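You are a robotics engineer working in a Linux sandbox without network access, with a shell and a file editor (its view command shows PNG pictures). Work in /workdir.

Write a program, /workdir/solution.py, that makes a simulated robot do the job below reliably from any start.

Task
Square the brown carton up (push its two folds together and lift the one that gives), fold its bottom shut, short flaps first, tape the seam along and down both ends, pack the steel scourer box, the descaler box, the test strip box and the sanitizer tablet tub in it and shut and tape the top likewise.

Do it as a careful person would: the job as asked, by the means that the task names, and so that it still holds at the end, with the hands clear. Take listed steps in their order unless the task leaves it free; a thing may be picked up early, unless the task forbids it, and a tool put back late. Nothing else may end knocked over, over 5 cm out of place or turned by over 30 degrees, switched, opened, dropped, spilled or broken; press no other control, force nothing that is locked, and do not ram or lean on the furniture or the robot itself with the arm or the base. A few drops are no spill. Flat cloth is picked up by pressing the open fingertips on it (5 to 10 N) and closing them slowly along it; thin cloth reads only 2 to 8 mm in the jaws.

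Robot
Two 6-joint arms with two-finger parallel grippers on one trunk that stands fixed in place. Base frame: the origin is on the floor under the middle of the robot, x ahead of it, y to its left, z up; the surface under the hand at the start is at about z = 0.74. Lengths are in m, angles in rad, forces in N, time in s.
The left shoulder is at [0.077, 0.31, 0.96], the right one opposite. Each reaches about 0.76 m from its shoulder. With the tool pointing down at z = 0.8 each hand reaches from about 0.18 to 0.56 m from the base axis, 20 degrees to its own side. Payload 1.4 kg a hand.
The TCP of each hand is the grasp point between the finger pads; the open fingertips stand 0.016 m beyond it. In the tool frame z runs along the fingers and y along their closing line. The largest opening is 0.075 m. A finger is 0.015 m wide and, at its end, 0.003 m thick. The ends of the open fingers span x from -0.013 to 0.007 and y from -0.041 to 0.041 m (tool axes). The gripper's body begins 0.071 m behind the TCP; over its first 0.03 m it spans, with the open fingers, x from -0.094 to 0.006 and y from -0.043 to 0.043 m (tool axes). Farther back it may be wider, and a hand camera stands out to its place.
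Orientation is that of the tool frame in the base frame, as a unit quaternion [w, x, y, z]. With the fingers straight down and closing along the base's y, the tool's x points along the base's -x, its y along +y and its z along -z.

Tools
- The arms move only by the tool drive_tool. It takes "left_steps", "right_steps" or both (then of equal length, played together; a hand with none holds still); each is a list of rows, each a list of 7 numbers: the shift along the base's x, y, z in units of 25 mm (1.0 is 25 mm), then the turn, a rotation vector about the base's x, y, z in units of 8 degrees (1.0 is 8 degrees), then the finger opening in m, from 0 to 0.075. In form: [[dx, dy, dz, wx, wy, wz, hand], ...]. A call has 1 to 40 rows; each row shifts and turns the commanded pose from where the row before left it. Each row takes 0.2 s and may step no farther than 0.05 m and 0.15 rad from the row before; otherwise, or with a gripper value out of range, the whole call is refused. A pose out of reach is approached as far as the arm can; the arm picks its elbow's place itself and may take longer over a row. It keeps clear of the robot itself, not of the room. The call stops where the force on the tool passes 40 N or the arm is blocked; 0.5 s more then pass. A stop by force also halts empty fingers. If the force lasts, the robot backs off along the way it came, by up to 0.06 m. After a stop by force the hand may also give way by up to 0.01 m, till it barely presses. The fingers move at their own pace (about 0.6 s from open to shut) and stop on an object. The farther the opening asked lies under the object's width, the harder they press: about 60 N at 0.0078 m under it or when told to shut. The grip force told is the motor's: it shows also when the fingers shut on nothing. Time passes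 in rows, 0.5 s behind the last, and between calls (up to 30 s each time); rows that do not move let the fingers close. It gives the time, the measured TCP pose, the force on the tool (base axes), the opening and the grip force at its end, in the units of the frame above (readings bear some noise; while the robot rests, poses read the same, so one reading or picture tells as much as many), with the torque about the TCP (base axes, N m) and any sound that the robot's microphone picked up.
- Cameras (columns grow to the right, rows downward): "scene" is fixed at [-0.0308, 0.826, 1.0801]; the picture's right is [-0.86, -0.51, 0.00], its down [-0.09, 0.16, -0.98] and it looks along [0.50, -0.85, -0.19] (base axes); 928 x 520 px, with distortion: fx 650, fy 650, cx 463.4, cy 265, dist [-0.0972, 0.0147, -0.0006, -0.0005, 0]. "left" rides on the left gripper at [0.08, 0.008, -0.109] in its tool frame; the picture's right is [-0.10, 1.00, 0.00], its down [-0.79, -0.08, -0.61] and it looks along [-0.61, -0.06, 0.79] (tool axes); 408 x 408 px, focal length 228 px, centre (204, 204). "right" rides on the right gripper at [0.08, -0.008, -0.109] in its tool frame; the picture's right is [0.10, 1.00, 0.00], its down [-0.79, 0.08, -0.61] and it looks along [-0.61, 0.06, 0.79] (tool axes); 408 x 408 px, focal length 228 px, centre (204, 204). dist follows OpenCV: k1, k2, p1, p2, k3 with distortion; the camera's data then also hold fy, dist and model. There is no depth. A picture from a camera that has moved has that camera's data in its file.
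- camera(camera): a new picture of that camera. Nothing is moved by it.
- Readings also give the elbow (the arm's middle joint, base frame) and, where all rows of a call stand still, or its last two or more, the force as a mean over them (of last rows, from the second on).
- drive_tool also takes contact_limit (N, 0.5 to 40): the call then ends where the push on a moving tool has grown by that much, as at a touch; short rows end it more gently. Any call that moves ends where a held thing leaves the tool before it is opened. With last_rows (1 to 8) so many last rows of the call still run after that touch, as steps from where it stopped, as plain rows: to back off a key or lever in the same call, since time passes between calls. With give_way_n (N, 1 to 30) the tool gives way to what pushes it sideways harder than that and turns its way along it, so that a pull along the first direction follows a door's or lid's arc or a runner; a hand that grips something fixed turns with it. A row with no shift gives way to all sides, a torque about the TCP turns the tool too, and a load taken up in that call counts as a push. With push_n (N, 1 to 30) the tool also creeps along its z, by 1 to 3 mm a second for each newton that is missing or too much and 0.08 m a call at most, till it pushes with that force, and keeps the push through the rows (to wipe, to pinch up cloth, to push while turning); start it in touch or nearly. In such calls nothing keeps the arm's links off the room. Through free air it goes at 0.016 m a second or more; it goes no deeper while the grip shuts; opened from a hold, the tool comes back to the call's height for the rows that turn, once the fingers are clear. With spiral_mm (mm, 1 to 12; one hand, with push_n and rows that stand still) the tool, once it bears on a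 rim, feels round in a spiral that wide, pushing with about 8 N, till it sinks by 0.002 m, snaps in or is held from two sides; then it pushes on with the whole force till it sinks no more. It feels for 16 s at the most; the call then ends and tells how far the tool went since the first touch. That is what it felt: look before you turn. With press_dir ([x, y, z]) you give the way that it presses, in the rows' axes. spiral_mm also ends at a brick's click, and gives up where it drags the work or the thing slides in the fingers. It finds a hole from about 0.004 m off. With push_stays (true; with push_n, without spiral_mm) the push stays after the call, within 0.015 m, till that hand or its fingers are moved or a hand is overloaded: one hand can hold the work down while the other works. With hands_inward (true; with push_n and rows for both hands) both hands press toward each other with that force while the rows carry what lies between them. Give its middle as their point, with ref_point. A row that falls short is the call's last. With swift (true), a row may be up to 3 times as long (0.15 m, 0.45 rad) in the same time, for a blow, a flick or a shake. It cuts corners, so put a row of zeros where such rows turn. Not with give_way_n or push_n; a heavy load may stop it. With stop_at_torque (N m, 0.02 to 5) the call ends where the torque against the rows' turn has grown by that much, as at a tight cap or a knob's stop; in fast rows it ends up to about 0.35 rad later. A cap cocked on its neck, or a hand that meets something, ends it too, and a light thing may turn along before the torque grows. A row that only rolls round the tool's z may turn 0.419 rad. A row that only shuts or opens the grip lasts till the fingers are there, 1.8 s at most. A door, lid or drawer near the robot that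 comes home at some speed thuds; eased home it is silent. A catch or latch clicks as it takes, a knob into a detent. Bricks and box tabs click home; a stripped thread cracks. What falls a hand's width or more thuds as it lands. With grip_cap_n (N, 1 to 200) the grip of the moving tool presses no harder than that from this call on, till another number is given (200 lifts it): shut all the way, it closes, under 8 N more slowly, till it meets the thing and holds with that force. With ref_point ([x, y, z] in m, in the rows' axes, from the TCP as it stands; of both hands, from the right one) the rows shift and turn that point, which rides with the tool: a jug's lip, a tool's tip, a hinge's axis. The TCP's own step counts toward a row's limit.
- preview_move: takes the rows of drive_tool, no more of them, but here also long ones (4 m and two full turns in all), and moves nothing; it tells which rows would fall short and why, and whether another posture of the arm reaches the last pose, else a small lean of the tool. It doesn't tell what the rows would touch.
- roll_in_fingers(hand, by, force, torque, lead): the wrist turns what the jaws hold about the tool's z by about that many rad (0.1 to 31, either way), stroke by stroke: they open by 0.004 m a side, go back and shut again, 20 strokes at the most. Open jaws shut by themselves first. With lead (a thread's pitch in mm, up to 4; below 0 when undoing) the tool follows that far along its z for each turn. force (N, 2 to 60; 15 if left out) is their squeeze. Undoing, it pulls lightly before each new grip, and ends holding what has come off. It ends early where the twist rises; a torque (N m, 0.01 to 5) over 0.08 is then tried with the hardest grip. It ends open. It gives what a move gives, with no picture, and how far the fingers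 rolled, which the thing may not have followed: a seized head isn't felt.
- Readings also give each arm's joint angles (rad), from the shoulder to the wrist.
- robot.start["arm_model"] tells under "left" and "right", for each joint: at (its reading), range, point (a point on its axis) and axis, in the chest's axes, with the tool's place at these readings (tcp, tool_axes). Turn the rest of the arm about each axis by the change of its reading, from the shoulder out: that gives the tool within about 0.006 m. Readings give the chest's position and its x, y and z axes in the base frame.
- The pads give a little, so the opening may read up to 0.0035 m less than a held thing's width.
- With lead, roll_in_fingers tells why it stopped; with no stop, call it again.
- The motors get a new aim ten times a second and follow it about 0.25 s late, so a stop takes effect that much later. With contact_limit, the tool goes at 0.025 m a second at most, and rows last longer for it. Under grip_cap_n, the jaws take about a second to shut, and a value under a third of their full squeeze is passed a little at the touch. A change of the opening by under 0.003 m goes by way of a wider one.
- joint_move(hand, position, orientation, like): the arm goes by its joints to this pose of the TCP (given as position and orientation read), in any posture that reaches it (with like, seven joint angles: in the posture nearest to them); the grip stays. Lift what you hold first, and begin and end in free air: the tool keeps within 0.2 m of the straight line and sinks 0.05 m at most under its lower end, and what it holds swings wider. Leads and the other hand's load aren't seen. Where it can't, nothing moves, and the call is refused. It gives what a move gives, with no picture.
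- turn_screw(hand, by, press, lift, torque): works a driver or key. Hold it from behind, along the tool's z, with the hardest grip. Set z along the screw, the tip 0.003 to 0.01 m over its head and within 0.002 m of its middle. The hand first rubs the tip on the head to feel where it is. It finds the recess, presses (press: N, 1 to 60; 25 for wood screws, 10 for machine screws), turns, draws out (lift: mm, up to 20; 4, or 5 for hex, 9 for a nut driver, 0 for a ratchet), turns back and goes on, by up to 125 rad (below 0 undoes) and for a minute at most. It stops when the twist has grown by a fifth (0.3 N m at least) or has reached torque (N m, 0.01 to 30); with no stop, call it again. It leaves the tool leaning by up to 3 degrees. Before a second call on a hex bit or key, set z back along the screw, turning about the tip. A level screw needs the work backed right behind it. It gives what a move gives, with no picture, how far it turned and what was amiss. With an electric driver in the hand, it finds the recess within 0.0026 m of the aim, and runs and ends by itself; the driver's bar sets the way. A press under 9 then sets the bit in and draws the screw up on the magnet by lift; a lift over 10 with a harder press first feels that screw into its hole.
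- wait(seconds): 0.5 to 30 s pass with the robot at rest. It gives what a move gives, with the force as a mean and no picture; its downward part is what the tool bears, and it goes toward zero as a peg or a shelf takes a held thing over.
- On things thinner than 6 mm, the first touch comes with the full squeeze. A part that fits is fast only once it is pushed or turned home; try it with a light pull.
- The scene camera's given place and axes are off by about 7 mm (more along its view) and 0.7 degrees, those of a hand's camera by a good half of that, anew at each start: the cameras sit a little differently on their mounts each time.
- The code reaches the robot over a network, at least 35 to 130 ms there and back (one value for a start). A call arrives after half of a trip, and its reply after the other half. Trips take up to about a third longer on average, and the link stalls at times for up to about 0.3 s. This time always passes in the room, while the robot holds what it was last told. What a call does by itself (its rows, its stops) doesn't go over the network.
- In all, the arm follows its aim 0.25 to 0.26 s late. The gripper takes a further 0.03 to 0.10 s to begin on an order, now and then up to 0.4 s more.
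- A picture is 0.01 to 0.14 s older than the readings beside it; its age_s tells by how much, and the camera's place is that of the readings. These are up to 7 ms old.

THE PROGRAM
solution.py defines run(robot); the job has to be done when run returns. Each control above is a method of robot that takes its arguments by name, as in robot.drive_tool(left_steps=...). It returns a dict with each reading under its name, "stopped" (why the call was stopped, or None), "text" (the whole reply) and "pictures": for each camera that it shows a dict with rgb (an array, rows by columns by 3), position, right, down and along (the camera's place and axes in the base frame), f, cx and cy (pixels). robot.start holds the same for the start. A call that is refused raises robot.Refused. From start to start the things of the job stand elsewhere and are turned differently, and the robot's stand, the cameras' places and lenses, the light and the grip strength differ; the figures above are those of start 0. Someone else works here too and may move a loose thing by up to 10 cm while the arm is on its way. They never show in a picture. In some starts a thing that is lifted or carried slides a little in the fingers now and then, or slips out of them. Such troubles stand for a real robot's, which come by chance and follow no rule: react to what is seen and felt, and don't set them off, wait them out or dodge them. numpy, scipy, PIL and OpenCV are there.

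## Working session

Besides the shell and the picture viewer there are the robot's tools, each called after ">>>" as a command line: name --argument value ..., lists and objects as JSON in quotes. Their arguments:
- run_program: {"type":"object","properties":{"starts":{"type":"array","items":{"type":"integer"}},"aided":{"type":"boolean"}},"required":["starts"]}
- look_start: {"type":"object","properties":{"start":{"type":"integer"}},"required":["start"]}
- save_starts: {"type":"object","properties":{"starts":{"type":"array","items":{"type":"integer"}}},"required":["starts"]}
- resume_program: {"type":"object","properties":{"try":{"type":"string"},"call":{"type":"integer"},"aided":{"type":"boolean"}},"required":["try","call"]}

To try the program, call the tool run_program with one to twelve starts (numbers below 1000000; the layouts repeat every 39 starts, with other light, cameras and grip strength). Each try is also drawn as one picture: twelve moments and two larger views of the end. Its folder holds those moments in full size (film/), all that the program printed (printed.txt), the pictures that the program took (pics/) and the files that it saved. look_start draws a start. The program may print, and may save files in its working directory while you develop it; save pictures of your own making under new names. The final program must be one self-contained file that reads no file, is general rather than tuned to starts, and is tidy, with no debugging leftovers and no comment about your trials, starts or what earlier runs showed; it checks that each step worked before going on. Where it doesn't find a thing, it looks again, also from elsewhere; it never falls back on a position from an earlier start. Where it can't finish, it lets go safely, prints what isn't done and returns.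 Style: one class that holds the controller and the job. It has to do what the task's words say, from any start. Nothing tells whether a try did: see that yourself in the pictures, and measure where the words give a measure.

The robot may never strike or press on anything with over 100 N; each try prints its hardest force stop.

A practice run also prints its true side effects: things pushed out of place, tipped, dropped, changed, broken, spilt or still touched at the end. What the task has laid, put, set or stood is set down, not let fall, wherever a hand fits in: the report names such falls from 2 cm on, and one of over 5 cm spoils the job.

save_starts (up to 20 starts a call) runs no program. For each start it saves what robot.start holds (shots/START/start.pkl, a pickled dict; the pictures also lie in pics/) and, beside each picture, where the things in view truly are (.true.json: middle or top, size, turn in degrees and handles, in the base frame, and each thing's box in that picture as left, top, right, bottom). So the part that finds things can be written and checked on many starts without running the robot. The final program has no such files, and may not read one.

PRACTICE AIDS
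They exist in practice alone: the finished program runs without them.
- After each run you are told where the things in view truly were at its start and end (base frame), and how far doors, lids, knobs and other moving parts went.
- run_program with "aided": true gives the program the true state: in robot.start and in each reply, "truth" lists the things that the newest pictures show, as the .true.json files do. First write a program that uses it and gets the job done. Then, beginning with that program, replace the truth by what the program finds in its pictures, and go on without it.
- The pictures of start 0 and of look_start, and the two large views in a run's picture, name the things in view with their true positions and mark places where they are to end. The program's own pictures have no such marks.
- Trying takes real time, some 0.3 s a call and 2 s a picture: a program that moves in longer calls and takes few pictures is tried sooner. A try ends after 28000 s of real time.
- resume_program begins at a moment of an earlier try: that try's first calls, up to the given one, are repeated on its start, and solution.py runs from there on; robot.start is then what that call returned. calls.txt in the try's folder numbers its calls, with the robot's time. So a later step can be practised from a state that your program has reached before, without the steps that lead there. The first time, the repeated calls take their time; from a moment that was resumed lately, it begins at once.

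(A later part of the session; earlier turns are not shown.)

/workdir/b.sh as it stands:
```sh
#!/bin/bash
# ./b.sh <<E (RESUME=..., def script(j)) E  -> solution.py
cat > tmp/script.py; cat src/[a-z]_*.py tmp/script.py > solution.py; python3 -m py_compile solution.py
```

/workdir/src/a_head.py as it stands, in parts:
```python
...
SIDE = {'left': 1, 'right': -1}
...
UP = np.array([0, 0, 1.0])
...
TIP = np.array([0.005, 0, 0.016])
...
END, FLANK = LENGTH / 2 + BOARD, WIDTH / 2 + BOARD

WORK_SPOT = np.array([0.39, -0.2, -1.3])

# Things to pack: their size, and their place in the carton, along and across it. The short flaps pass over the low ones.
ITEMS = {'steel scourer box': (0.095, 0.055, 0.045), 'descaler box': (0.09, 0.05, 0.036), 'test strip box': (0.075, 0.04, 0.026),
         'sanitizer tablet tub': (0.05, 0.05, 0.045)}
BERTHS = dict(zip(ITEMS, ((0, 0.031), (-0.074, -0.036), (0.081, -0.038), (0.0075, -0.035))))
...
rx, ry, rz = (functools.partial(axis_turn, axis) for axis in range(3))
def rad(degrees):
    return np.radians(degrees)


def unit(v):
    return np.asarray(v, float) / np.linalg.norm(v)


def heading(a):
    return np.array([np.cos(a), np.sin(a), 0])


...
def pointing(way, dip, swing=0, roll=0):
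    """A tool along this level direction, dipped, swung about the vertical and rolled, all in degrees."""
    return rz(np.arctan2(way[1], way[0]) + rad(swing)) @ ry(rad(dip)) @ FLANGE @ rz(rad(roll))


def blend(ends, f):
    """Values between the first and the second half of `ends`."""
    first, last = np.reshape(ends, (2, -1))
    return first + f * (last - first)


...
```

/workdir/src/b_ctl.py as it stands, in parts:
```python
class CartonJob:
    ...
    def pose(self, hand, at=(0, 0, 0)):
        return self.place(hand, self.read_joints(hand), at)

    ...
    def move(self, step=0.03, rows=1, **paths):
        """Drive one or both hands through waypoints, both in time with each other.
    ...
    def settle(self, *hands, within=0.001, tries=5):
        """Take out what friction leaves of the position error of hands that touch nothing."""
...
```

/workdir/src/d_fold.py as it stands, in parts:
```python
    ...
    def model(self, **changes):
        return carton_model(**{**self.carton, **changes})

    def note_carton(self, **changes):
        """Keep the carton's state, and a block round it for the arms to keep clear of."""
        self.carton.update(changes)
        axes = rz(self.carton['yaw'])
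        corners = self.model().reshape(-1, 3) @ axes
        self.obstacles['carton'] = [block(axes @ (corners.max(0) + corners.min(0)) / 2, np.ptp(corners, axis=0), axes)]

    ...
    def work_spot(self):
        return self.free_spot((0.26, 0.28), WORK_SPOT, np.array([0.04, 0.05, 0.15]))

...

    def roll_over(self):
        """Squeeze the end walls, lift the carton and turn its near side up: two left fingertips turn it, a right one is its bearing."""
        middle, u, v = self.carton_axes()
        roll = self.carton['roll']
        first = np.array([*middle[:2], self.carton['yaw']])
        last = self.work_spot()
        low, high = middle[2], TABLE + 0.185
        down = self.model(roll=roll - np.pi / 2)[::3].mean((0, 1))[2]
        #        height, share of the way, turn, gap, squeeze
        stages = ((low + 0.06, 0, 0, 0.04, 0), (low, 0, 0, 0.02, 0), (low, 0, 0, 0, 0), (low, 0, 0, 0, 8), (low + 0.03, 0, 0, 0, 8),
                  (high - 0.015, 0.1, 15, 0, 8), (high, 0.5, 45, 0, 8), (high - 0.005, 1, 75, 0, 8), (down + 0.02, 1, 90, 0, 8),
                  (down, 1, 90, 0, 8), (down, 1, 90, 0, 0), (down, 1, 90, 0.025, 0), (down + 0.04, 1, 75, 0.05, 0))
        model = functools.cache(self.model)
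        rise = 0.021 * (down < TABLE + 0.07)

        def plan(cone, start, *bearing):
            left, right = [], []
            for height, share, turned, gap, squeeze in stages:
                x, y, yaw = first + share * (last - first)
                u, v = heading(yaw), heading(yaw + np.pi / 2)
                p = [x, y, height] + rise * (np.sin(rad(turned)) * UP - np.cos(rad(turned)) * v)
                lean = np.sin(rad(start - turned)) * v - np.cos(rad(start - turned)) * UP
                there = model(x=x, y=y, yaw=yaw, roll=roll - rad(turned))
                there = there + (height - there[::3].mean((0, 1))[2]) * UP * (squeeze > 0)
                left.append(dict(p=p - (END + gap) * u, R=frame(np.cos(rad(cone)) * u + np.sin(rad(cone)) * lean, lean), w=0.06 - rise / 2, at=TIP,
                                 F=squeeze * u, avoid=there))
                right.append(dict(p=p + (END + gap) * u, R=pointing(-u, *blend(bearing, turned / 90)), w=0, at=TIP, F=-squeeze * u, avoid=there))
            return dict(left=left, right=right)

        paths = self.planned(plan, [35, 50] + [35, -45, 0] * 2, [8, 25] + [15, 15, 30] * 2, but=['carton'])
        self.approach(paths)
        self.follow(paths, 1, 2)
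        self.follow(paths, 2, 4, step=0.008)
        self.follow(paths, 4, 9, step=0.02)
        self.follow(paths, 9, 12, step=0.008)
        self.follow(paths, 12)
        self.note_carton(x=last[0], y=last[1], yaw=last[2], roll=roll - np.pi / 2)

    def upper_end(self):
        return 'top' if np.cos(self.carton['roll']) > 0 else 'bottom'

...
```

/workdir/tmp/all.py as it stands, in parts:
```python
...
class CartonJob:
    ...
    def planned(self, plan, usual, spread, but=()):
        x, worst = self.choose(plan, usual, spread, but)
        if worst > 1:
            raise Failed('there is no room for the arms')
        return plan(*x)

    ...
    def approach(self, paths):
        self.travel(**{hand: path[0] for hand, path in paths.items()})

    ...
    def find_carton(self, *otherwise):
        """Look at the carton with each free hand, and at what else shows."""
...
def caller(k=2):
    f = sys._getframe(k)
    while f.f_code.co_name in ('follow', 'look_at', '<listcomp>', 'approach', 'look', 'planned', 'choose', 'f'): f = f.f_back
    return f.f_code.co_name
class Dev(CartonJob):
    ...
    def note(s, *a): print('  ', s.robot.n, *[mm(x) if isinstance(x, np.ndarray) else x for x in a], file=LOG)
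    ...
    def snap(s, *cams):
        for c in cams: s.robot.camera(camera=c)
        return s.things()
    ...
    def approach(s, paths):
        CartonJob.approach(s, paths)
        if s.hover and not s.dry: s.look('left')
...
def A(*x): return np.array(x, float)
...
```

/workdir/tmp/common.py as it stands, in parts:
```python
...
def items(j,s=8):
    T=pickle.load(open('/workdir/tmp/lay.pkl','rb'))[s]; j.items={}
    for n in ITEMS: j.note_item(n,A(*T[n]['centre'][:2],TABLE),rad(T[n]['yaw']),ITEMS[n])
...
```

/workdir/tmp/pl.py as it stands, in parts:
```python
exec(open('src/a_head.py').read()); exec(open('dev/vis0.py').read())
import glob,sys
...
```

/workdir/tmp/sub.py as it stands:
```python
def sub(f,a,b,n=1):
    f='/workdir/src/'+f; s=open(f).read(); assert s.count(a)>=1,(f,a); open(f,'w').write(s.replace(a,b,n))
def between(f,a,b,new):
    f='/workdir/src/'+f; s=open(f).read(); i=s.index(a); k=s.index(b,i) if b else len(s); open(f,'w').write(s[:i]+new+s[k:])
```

```bash
cd /workdir && cp src/d_fold.py tmp/d_fold_2020.py && cat > tmp/e1.py <<'E'
exec(open('tmp/sub.py').read())
between('d_fold.py','    def roll_over(','    def upper_end(','''    def roll_over(self):
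        """Two fingertips squeeze the end walls on the near side of their middle and lift: the carton tips over its far edge, near side up."""
        roll = self.carton['roll']
        first, last = np.array([self.carton[key] for key in ('x', 'y', 'yaw')]), self.work_spot()
        near, above = PIVOTS[round(-roll / np.pi * 2) % 4]
        stages = []
        #        share of the way, tilt, lift, gap, squeeze
        for share, tilt, lift, gap, squeeze in ((0, 0, 0.06, 0.035, 0), (0, 0, 0, 0.012, 0), (0, 0, 0, 0, 0), (0, 0, 0, 0, 9), (0.1, 12, 0, 0, 9),
                                                (0.6, 35, 0.004, 0, 9), (1, 55, 0.016, 0, 9), (1, 70, 0.03, 0, 9), (1, 80, 0.004, 0, 9),
                                                (1, 90, -0.002, 0, 9), (1, 90, 0, 0, 0), (1, 90, 0, 0.02, 0), (1, 90, 0.05, 0.04, 0)):
            x, y, yaw = first + share * (last - first)
            there = self.model(x=x, y=y, yaw=yaw, roll=roll - rad(tilt))
            pivot = there[::3].mean((0, 1)) + rz(yaw) @ rx(-rad(tilt)) @ [0, -near, above] + lift * UP
            stages.append((pivot, heading(yaw), gap, squeeze, tilt / 90, there + lift * UP * (squeeze > 0)))

        def plan(*lean):
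            return {hand: [dict(p=pivot - SIDE[hand] * (END + gap) * u, R=pointing(SIDE[hand] * u, *blend(ends, share)), w=0, at=TIP,
                                F=SIDE[hand] * squeeze * u, avoid=there) for pivot, u, gap, squeeze, share, there in stages]
                    for hand, ends in zip(SIDE, np.reshape(lean, (2, 6)))}

        paths = self.planned(plan, [35, 15, 0] * 2 + [35, -45, 0] * 2, [15, 15, 30] * 4, but=['carton'])
        self.approach(paths)
        self.follow(paths, 1, 2)
        self.settle(*SIDE, within=0.0015, tries=3)
        self.follow(paths, 2, 4, step=0.008)
        self.follow(paths, 4, 8, step=0.012)
        self.follow(paths, 8, 12, step=0.006)
        self.follow(paths, 12)
        self.note_carton(x=last[0], y=last[1], yaw=last[2], roll=roll - np.pi / 2)

''')
sub('a_head.py',"""WORK_SPOT = np.array([0.39, -0.2, -1.3])
""","""WORK_SPOT = np.array([0.39, -0.2, -1.3])

# Where the end walls are squeezed after 1, 2 and 3 quarter turns: toward the robot and upward from their middle.
PIVOTS = {1: (0.038, 0), 2: (0.05, 0.004), 3: (0.038, 0.01)}
""")
E
python3 tmp/e1.py; ./b.sh <<'E'
RESUME=('060_start29',3)
class Dev(Dev):
    def follow(s,paths,first=0,last=None,step=.015):
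        if caller()!='roll_over' or first<2: return super().follow(paths,first,last,step)
        for k in list(range(len(paths['left'])))[first:last]:
            W={h:P[k] for h,P in paths.items()}
            s.move(step,**W); T=s.snap('scene'); g=lambda n:A(*T[n]['centre']) if n in T else A(0,0,0)*np.nan
            l,r=s.pose('left',TIP)[0],s.pose('right',TIP)[0]; u=unit(W['right']['p']-W['left']['p']); M=np.c_[u,np.cross(UP,u),UP]
            d=np.nanmean([(g(f'bc {n} bottom flap')-g(f'bc {n} wall'))@M for n in ('left','right')],0)
            s.note('roll',k,'l',(l-g('bc left wall'))@M,'r',(r-g('bc right wall'))@M,'e',(l-W['left']['p'])@M,(r-W['right']['p'])@M,'tilt %.0f'%np.degrees(np.arctan2(d[2],-d[1])),'corner',[T[n]['now'] for n in ('bc left wall','bc right wall') if n in T][:1])
def script(j):
    j.roll_over(); j.find_carton()
E
```

```text
(no output)
```

>>> resume_program --try "060_start29" --call 86 --aided true

```text
start 29: the program ran to its end; ended at 196 s after 30 calls; force stops 0; side effects: none; picture: runs/062_start29/film.png
truly, at the start (base frame, m): steel scourer box middle [0.348, 0.096, 0.762], turned 107.0 degrees; brown carton inside top [0.505, -0.121, 0.828], turned -124.0 degrees; descaler box middle [0.575, 0.098, 0.758], turned -128.0 degrees; test strip box middle [0.471, 0.094, 0.753], turned -123.0 degrees; sanitizer tablet tub middle [0.709, 0.046, 0.762], turned -125.0 degrees; brown carton back bottom flap middle [0.37, -0.235, 0.752], turned to 0.0 degrees (shut 90.0, open 0.0); brown carton right bottom flap middle [0.353, -0.266, 0.745], turned to -0.0 degrees (shut 90.0, open 0.0); brown carton back wall middle [0.452, -0.29, 0.752], turned to 178.0 degrees (shut 90.0, open 0.0); brown carton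 front bottom flap middle [0.464, -0.094, 0.742], turned to 0.0 degrees (shut 90.0, open 0.0); brown carton left bottom flap middle [0.487, -0.067, 0.749], turned to 0.0 degrees (shut 90.0, open 0.0); blue tea towel middle [0.482, 0.352, 0.764], its own corners [[0.42, 0.448, 0.742], [0.438, 0.317, 0.741], [0.462, 0.25, 0.742], [0.618, 0.431, 0.742]], 27% lying open; brown carton left wall middle [0.566, -0.12, 0.749], turned to 2.0 degrees (shut 90.0, open 0.0); brown carton back top flap middle [0.534, -0.345, 0.752], turned to 0.0 degrees (shut 90.0, open 0.0); brown carton front top flap middle [0.629, -0.204, 0.742], turned to 0.0 degrees (shut 90.0, open 0.0); brown carton left top flap middle [0.645, -0.172, 0.749], turned to 0.0 degrees (shut 90.0, open 0.0)
truly, at the end (base frame, m): brown carton middle [0.241, -0.203, 0.878], turned -110.0 degrees; steel scourer box middle [0.348, 0.096, 0.762], turned 107.0 degrees; brown carton inside top [0.32, -0.233, 0.93], turned -110.0 degrees; descaler box middle [0.575, 0.098, 0.758], turned -128.0 degrees; test strip box middle [0.471, 0.094, 0.753], turned -123.0 degrees; sanitizer tablet tub middle [0.709, 0.046, 0.762], turned -125.0 degrees; brown carton right bottom flap middle [0.281, -0.334, 0.972], turned to 1.4 degrees (shut 90.0, open 0.0); brown carton back bottom flap middle [0.407, -0.237, 0.984], turned to 0.0 degrees (shut 90.0, open 0.0); brown carton front bottom flap middle [0.237, -0.205, 0.976], turned to 0.1 degrees (shut 90.0, open 0.0); brown carton right wall middle [0.285, -0.334, 0.878], turned to 99.3 degrees (shut 90.0, open 0.0); brown carton left bottom flap middle [0.363, -0.107, 0.98], turned to 1.4 degrees (shut 90.0, open 0.0); brown carton back wall middle [0.412, -0.235, 0.885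], turned to 80.7 degrees (shut 90.0, open 0.0); brown carton left wall middle [0.368, -0.105, 0.885], turned to 99.3 degrees (shut 90.0, open 0.0); brown carton right top flap middle [0.29, -0.332, 0.783], turned to 0.4 degrees (shut 90.0, open 0.0); brown carton front top flap middle [0.247, -0.202, 0.779], turned to 1.5 degrees (shut 90.0, open 0.0); brown carton back top flap middle [0.416, -0.234, 0.786], turned to 0.0 degrees (shut 90.0, open 0.0)
truly, parts that move: brown carton back bottom flap turns from 90 (shut) to 0 (open) degrees: 0 at the start, 0 to 0 on the way, 0 at the end; brown carton right bottom flap turns from 90 (shut) to 0 (open) degrees: -0 at the start, -0 to 3.1 on the way, 1.4 at the end; brown carton back wall turns from 90 (shut) to 0 (open) degrees: 178 at the start, 49.3 to 178 on the way, 80.7 at the end; brown carton front bottom flap turns from 90 (shut) to 0 (open) degrees: 0 at the start, 0 to 0.1 on the way, 0.1 at the end; brown carton left bottom flap turns from 90 (shut) to 0 (open) degrees: 0 at the start, 0 to 1.7 on the way, 1.4 at the end; brown carton left wall turns from 90 (shut) to 0 (open) degrees: 2 at the start, 2 to 130.7 on the way, 99.3 at the end; brown carton back top flap turns from 90 (shut) to 0 (open) degrees: 0 at the start, 0 to 0 on the way, 0 at the end; brown carton front top flap turns from 90 (shut) to 0 (open) degrees: 0 at the start, 0 to 1.5 on the way, 1.5 at the end
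done 116
```

```bash
cd /workdir && sed 's/-9223372036854775808/?/g' runs/062_*/log.txt | cut -c1-160 | grep -v heard
```

```text
   86 plan roll_over 19 22.1 25.3 28.3 12.1 -4.39 30 -32.7 9.44 28.5 -42.7 13 | 0.05 0.5s 
   88 roll_over 1 2 l [-2, 3, 0] r [-4, 1, -6]
   92 roll 2 l [-6, -41, -7] r [4, -41, -2] e [-3, -2, -6] [3, 0, -1] tilt -0 corner [92.4]
   94 roll 3 l [-2, -42, -6] r [1, -43, -2] e [1, -3, -5] [2, -2, -2] tilt 0 corner [92.2]
   96 roll 4 l [0, -43, 0] r [3, -39, 5] e [4, -13, -15] [2, 8, 4] tilt 9 corner [95.0]
   98 roll 5 l [-7, -38, 17] r [-2, -31, 17] e [0, -11, -13] [1, 2, -2] tilt 33 corner [96.4]
   100 roll 6 l [-5, -11, 35] r [-21, 37, 55] e [12, -6, 14] [-16, -7, 0] tilt 75 corner [130.7]
   102 roll 7 l [-5, -15, 40] r [-30, 73, 75] e [21, -8, 27] [-30, -8, 8] tilt 68 corner [128.0]
   104 roll 8 l [-8, -2, 68] r [-24, 124, 70] e [24, -6, 34] [-36, -11, 13] tilt 80 corner [112.3]
   106 roll 9 l [-7, -1, 67] r [-20, 131, 52] e [27, -1, 41] [-37, -13, 12] tilt 84 corner [112.7]
   108 roll 10 l [-16, 3, 46] r [14, 142, 41] e [7, -2, 11] [-11, -4, -1] tilt 87 corner [99.3]
   110 roll 11 l [-43, 3, 31] r [42, 146, 45] e [1, -1, -4] [-3, 0, 3] tilt 87 corner [99.3]
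   112 roll 12 l [-61, 4, 84] r [63, 148, 94] e [2, 0, -1] [-2, 2, 2] tilt 87 corner [99.3]
   116 carton True 178 0.51 0.3s at [327, -211] [-109, -180, 97] [-1, 0, 3, -1] moved [-72, -11] -35
   116    true: err [1, 8] [1, -2] z -1 {'left wall': 99}
```

```bash
cd /workdir && wc -l src/*.py
```

```text
  449 src/a_head.py
  172 src/b_ctl.py
   95 src/b_plan.py
  241 src/c_see.py
  245 src/d_fold.py
  129 src/e_tape.py
  138 src/f_pack.py
   84 src/g_job.py
  128 src/z_dev.py
 1681 total
```

```bash
cd /workdir && cat src/d_fold.py
```

```text
    # ------------------------------------------------------------------ the carton

    def model(self, **changes):
        return carton_model(**{**self.carton, **changes})

    def note_carton(self, **changes):
        """Keep the carton's state, and a block round it for the arms to keep clear of."""
        self.carton.update(changes)
        axes = rz(self.carton['yaw'])
        corners = self.model().reshape(-1, 3) @ axes
        self.obstacles['carton'] = [block(axes @ (corners.max(0) + corners.min(0)) / 2, np.ptp(corners, axis=0), axes)]

    def carton_axes(self):
        """The middle of the walls, the direction along the long walls to the right, and the one away from the robot."""
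        return self.model()[::3].mean((0, 1)), heading(self.carton['yaw']), heading(self.carton['yaw'] + np.pi / 2)

    def outward(self, hand, point):
        return unit((point - arm_base(hand)) * [1, 1, 0])

    def work_spot(self):
        return self.free_spot((0.26, 0.28), WORK_SPOT, np.array([0.04, 0.05, 0.15]))

    def plan_squaring(self, last, but):
        """A left fingertip lies against the left fold, the outer right one in the notch of the right fold, which it takes round to `last`.

        The left fingertip stands on the table only while it stays in its place: pushed along the table, it would jam.
        """
        first, start = np.array([self.carton[key] for key in ('x', 'y', 'yaw')]), max(self.carton['corner'], rad(2))
        clear = first + [max(0, PLATFORM[..., 0].max() + 0.02 - self.model()[..., 0].min()), 0, 0]
        #        angle, shift (-1 as found, 0 clear of the platform, 1 at the end), most push along the rising wall, height on the left
        stages = ((0, -1, 6, 0), (0, -1, 5, 0.003), (0, 0, 5, 0.003), (0, 0, 6, 0), *((angle, 0, 20, 0) for angle in (0, 7, 12, 22, 35, 50, 58)),
                  (63, 0, 7, 0.014), (67, 0.5, 7, 0.014), *((angle, 1, 7, 0.014) for angle in (72, 80, 92, 103, 113, 123, 131)),
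                  *((angle, 1, 2, 0) for angle in (120, 107, 95)))
        model = functools.cache(self.model)

        def plan(along, away, *lean):
            paths = dict(left=[], right=[])
            for angle, shift, most, height in stages:
                t, share = max(rad(angle), start), max(shift, 0)
                x, y, yaw = first if shift < 0 else clear + share * (last - clear)
                u, v = heading(yaw), heading(yaw + np.pi / 2)
                fold = np.array([x, y, TABLE]) - (LENGTH + (1 - share) * WIDTH * np.cos(start)) / 2 * u
                wall, way = np.cos(t) * u + np.sin(t) * UP, np.cos(t) * UP - np.sin(t) * u
                push = min(most, np.interp(t, rad([7, 12, 22, 35, 50]), [19, 17, 13, 9, 7]))
                force = (0.6 + 1.5 * min(t, 1)) * min(1, push / 7) * way - push * wall
                x, y, _ = fold + (LENGTH * u + WIDTH * wall) / 2
                there = model(x=x, y=y, yaw=yaw, corner=t)
                leans = (*blend(lean[:6], share), *blend(lean[6:], min(t / rad(90), 1)), 20)
                R = [rz(yaw + np.pi / 2 + rad(swing)) @ rx(rad(over)) @ ry(-rad(tilt)) @ DOWN for swing, tilt, over in np.reshape(leans, (2, 3))]
                left = dict(p=fold + along * v + (height or -0.002) * UP - 0.003 * u, R=R[0], w=0, at=TIP, avoid=there,
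                            F=-0.9 * (force @ u) * u - 3 * (height == 0) * UP)
                right = dict(p=fold + along * v + (LENGTH - 0.004) * u + (WIDTH - 0.004) * wall + 0.004 * UP, R=R[1], w=OPEN, at=OUTER_TIP, F=force)
                if not paths['left']:
                    for hand, to, out in (('left', left, -0.006 * u), ('right', right, 0.024 * wall)):
                        paths[hand] = [dict(to, p=to['p'] + out + lift * UP, F=np.zeros(3)) for lift in (0.05, 0)]
                if angle > 92:
                    left.update(p=fold + away * v - 0.17 * u + 0.09 * UP, F=np.zeros(3))
                paths['left'].append(left)
                paths['right'].append(right)
            return paths

        return self.planned(plan, [0, -0.03] + [0, 22, -33] * 2 + [0, 5] * 2, [0.012, 0.03, 5, 16, 3, 15, 16, 8] + [8, 12] * 2, but)

    def seat_fingertips(self, paths, k, wall, table):
        """Push the folds lightly together as at waypoint k, and shift the paths to where they are felt; tells whether they are."""
        notch = paths['right'][k]['p'] * 1
        if self.carton['corner'] < rad(4):
            notch[2] = table + self.notch_height
        self.move(0.005, right=dict(p=notch + 0.012 * wall, at=OUTER_TIP))
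        self.settle('right', within=0.0007)
        self.move(0.004, right=dict(p=notch - 0.008 * wall, at=OUTER_TIP))
        self.move(left=dict(F=paths['left'][k]['F'] * [0.7, 0.7, 1], at=TIP), right=dict(F=-6 * wall, at=OUTER_TIP))
        found = {hand: self.pose(hand, path[k]['at'])[0] - path[k]['p'] for hand, path in paths.items()}
        found['left'][2] -= 0.002
        self.note('found', found['left'], found['right'], 'h', A(self.notch_height, self.pose('right', OUTER_TIP)[0][2] - table))
        if (found['right'] - found['left']) @ wall < -0.013:
            return False
        for hand, path in paths.items():
            for to in path:
                to['p'] = to['p'] + found[hand]
        return True

    def square_up(self):
        """Push the folds together, lift the one that gives and bend it well past square, since the card springs back."""
        _, u, _ = self.carton_axes()
        wall = np.cos(self.carton['corner']) * u + np.sin(self.carton['corner']) * UP
        last = self.free_spot((0.27, 0.29), np.array([self.carton[key] for key in ('x', 'y', 'yaw')]), np.array([0.03, 0.05, 0.2]))
        try:
            paths = self.plan_squaring(last, ['carton'])
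        except Failed:
            paths = self.plan_squaring(last, ['carton', *ITEMS])
        self.approach(paths)
        self.follow(paths, 1, 2, step=0.008)
        self.move(left=dict(F=-3 * UP, at=TIP))
        if self.carton['corner'] < rad(4):
            self.move(0.005, right=dict(p=np.r_[paths['right'][1]['p'][:2], TABLE - 0.006], at=OUTER_TIP))
        table = self.pose('right', OUTER_TIP)[0][2]
        k = 2 if paths['left'][5]['p'][0] - paths['left'][2]['p'][0] > 0.003 else 5
        for _ in range(5):
            if self.seat_fingertips(paths, k, wall, table):
                self.follow(paths, k + 1, 8, step=0.005)
                self.follow(paths, 8, 11, step=0.008)
                span = [(read('right', OUTER_TIP)[0] - read('left', TIP)[0]) @ u for read in (self.pose, self.aimed)]
                self.note('span', A(span[0] - span[1]))
                if abs(span[0] - span[1]) < 0.012:
                    break
                self.follow({hand: path[9:4:-1] for hand, path in paths.items()}, step=0.01)
                k, self.notch_height = 5, self.notch_height + 0.0015 * np.sign(span[0] - span[1])
            else:
                self.notch_height -= 0.002
            self.move(0.008, left=dict(F=-3 * UP, at=TIP), right=dict(p=paths['right'][k]['p'] + 0.015 * wall, F=np.zeros(3), at=OUTER_TIP))
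        else:
            raise Failed('the fold does not give')
        for first, end in ((11, 14), (14, 18), (18, 22)):
            self.follow(paths, first, end, step=0.01)
        self.reply = self.robot.wait(seconds=8)
        self.follow(paths, 22)
        self.move(0.008, right=dict(p=paths['right'][-1]['p'] + 0.015 * heading(last[2]) + 0.035 * UP, F=np.zeros(3), at=OUTER_TIP))
        self.note_carton(x=last[0], y=last[1], yaw=last[2], corner=rad(88))

    def roll_over(self):
        """Two fingertips squeeze the end walls on the near side of their middle and lift: the carton tips over its far edge, near side up."""
        roll = self.carton['roll']
        first, last = np.array([self.carton[key] for key in ('x', 'y', 'yaw')]), self.work_spot()
        near, above = PIVOTS[round(-roll / np.pi * 2) % 4]
        stages = []
        #        share of the way, tilt, lift, gap, squeeze
        for share, tilt, lift, gap, squeeze in ((0, 0, 0.06, 0.035, 0), (0, 0, 0, 0.012, 0), (0, 0, 0, 0, 0), (0, 0, 0, 0, 9), (0.1, 12, 0, 0, 9),
                                                (0.6, 35, 0.004, 0, 9), (1, 55, 0.016, 0, 9), (1, 70, 0.03, 0, 9), (1, 80, 0.004, 0, 9),
                                                (1, 90, -0.002, 0, 9), (1, 90, 0, 0, 0), (1, 90, 0, 0.02, 0), (1, 90, 0.05, 0.04, 0)):
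            x, y, yaw = first + share * (last - first)
            there = self.model(x=x, y=y, yaw=yaw, roll=roll - rad(tilt))
            pivot = there[::3].mean((0, 1)) + rz(yaw) @ rx(-rad(tilt)) @ [0, -near, above] + lift * UP
            stages.append((pivot, heading(yaw), gap, squeeze, tilt / 90, there + lift * UP * (squeeze > 0)))

        def plan(*lean):
            return {hand: [dict(p=pivot - SIDE[hand] * (END + gap) * u, R=pointing(SIDE[hand] * u, *blend(ends, share)), w=0, at=TIP,
                                F=SIDE[hand] * squeeze * u, avoid=there) for pivot, u, gap, squeeze, share, there in stages]
                    for hand, ends in zip(SIDE, np.reshape(lean, (2, 6)))}

        paths = self.planned(plan, [35, 15, 0] * 2 + [35, -45, 0] * 2, [15, 15, 30] * 4, but=['carton'])
        self.approach(paths)
        self.follow(paths, 1, 2)
        self.settle(*SIDE, within=0.0015, tries=3)
        self.follow(paths, 2, 4, step=0.008)
        self.follow(paths, 4, 8, step=0.012)
        self.follow(paths, 8, 12, step=0.006)
        self.follow(paths, 12)
        self.note_carton(x=last[0], y=last[1], yaw=last[2], roll=roll - np.pi / 2)

    def upper_end(self):
        return 'top' if np.cos(self.carton['roll']) > 0 else 'bottom'

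    def fold_short_flaps(self, furthest):
        """One hand each bends the short flaps in, well past level, so that they stay about level."""
        middle, u, v = self.carton_axes()
        end = self.upper_end()
        #        angle, gap, push
        stages = ((0, 0.03, 0), (0, 0, 0), (20, 0, 2.5), (45, 0, 5), (75, 0, 4.5), (105, 0, 4.5), (furthest - 20, 0, 4), (furthest, 0, 4),
                  (120, 0, 2), (90, 0, 0), (75, 0.03, 0), (70, 0.1, 0))
        models = [self.model(**{end: pairs(0, angle + 3)}) for angle, _, _ in stages]

        def plan(*lean):
            paths = {}
            for hand, ends in zip(SIDE, np.reshape(lean, (2, 6))):
                inward, paths[hand] = SIDE[hand] * u, []
                for (angle, gap, push), there in zip(stages, models):
                    flap, face = np.cos(rad(angle)) * UP + np.sin(rad(angle)) * inward, np.sin(rad(angle)) * UP - np.cos(rad(angle)) * inward
                    p = middle + (HEIGHT / 2 - 0.004) * UP - (END - BOARD / 2) * inward + 0.052 * flap + (BOARD / 2 + gap) * face
                    paths[hand].append(dict(p=p, R=pointing(inward, *blend(ends, angle / furthest)), w=0, at=TIP, F=-push * face, avoid=there))
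            return paths

        paths = self.planned(plan, [35, 0, 0, 75, 0, 0] * 2, [25, 40, 60, 20, 40, 60] * 2, but=['carton'])
        self.approach(paths)
        self.follow(paths, 1, 8)
        self.reply = self.robot.wait(seconds=8)
        self.follow(paths, 8)
        self.note_carton(**{end: pairs(0, 90)})

    def fold_long_flaps(self):
        """The left hand bends the far flap in, the right hand the near one, just opposite each other."""
        middle, u, v = self.carton_axes()
        end = self.upper_end()
        #        angle, gap, push
        stages = ((0, 0.025, 0), (0, 0, 0), (10, 0, 5), *((angle, 0, 5.5) for angle in (20, 30, 40, 50, 62, 75, 89)), (70, 0, 2), (53, 0, 0), (50, 0.035, 0))
        models = [self.model(**{end: pairs(angle + 3, 90)}) for angle, _, _ in stages]

        def plan(along, *lean):
            paths = {}
            for hand, ends in zip(SIDE, np.reshape(lean, (2, 6))):
                inward, paths[hand] = -SIDE[hand] * v, []
                for (angle, gap, push), there in zip(stages, models):
                    flap, face = np.cos(rad(angle)) * UP + np.sin(rad(angle)) * inward, np.sin(rad(angle)) * UP - np.cos(rad(angle)) * inward
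                    p = middle + HEIGHT / 2 * UP + along * u - (FLANK - BOARD / 2) * inward + 0.06 * flap + (BOARD / 2 + gap) * face
                    paths[hand].append(dict(p=p, R=pointing(SIDE[hand] * u, *blend(ends, angle / 90)), w=0, at=TIP, way=-face, avoid=there,
                                            F=-push * (face + 0.2 * min(1, (90 - angle) / 25) * flap)))
            return paths

        paths = self.planned(plan, [-0.02, 45, -50, 0, 50, -20, 0, 45, -60, 0, 50, -30, 0], [0.02] + [25, 40, 60, 20, 40, 60] * 2, but=['carton'])
        self.approach(paths)
        self.follow(paths, 1, 2)
        self.settle(*SIDE, within=0.003, tries=2)
        if not self.push(paths, 2, 10):
            self.follow(paths, 1, 2)
            self.follow(paths, 0, 1)
            raise Failed('the long flaps catch on the short ones')
        self.reply = self.robot.wait(seconds=5)
        self.follow(paths, 10)
        self.note_carton(**{end: pairs(50, 90)})

    def turn_round(self):
        """Turn the shut carton by half a turn on the table: two fingertips push it round at opposite corners."""
        left_to_turn = np.pi
        while left_to_turn > rad(6):
            middle, _, _ = self.carton_axes()
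            yaw, height = self.carton['yaw'], self.obstacles['carton'][0][:, 2].max() - 0.022
            #           place of the fingertip on the carton, direction of its push
            contacts = [(rz(k * np.pi) @ place, rz(k * np.pi) @ way) for k in (0, 1)
                        for place, way in (([0.085, -FLANK, 0], [0, 1, 0]), ([END, 0.052, 0], [-1, 0, 0]))]
            facing = [(yaw + np.arctan2(-way[1], -way[0])) % (2 * np.pi) for _, way in contacts]
            place, way = contacts[np.argmin(facing)]
            stroke = min(left_to_turn, rad(127) - min(facing))
            shares = (0, 0, 0, 0.17, 0.33, 0.5, 0.67, 0.83, 1, 1, 1)
            offsets = ((0.02, 0.05), (0.02, 0), *[(0, 0)] * 7, (0.015, 0), (0.02, 0.05))
            models = [self.model(yaw=yaw + share * stroke) for share in shares]

            def plan(*lean):
                paths = {}
                for hand, ends in zip(SIDE, np.reshape(lean, (2, 6))):
                    paths[hand] = []
                    for share, (gap, lift), there in zip(shares, offsets, models):
                        axes = SIDE[hand] * rz(yaw + share * stroke)
                        p = np.r_[middle[:2], height + lift] + axes @ (place - gap * way)
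                        paths[hand].append(dict(p=p, R=pointing(self.outward(hand, p), *blend(ends, share)), w=0, at=TIP,
                                                F=0.7 * (gap == 0) * axes @ way, avoid=there))
                return paths

            paths = self.planned(plan, [60, 0, 0] * 4, [20, 40, 50] * 4, but=['carton'])
            self.approach(paths)
            self.follow(paths, 1)
            self.note_carton(yaw=yaw + stroke)
            self.find_carton()
            left_to_turn -= self.carton['yaw'] - yaw
        self.note_carton(yaw=self.carton['yaw'] - np.pi)
```

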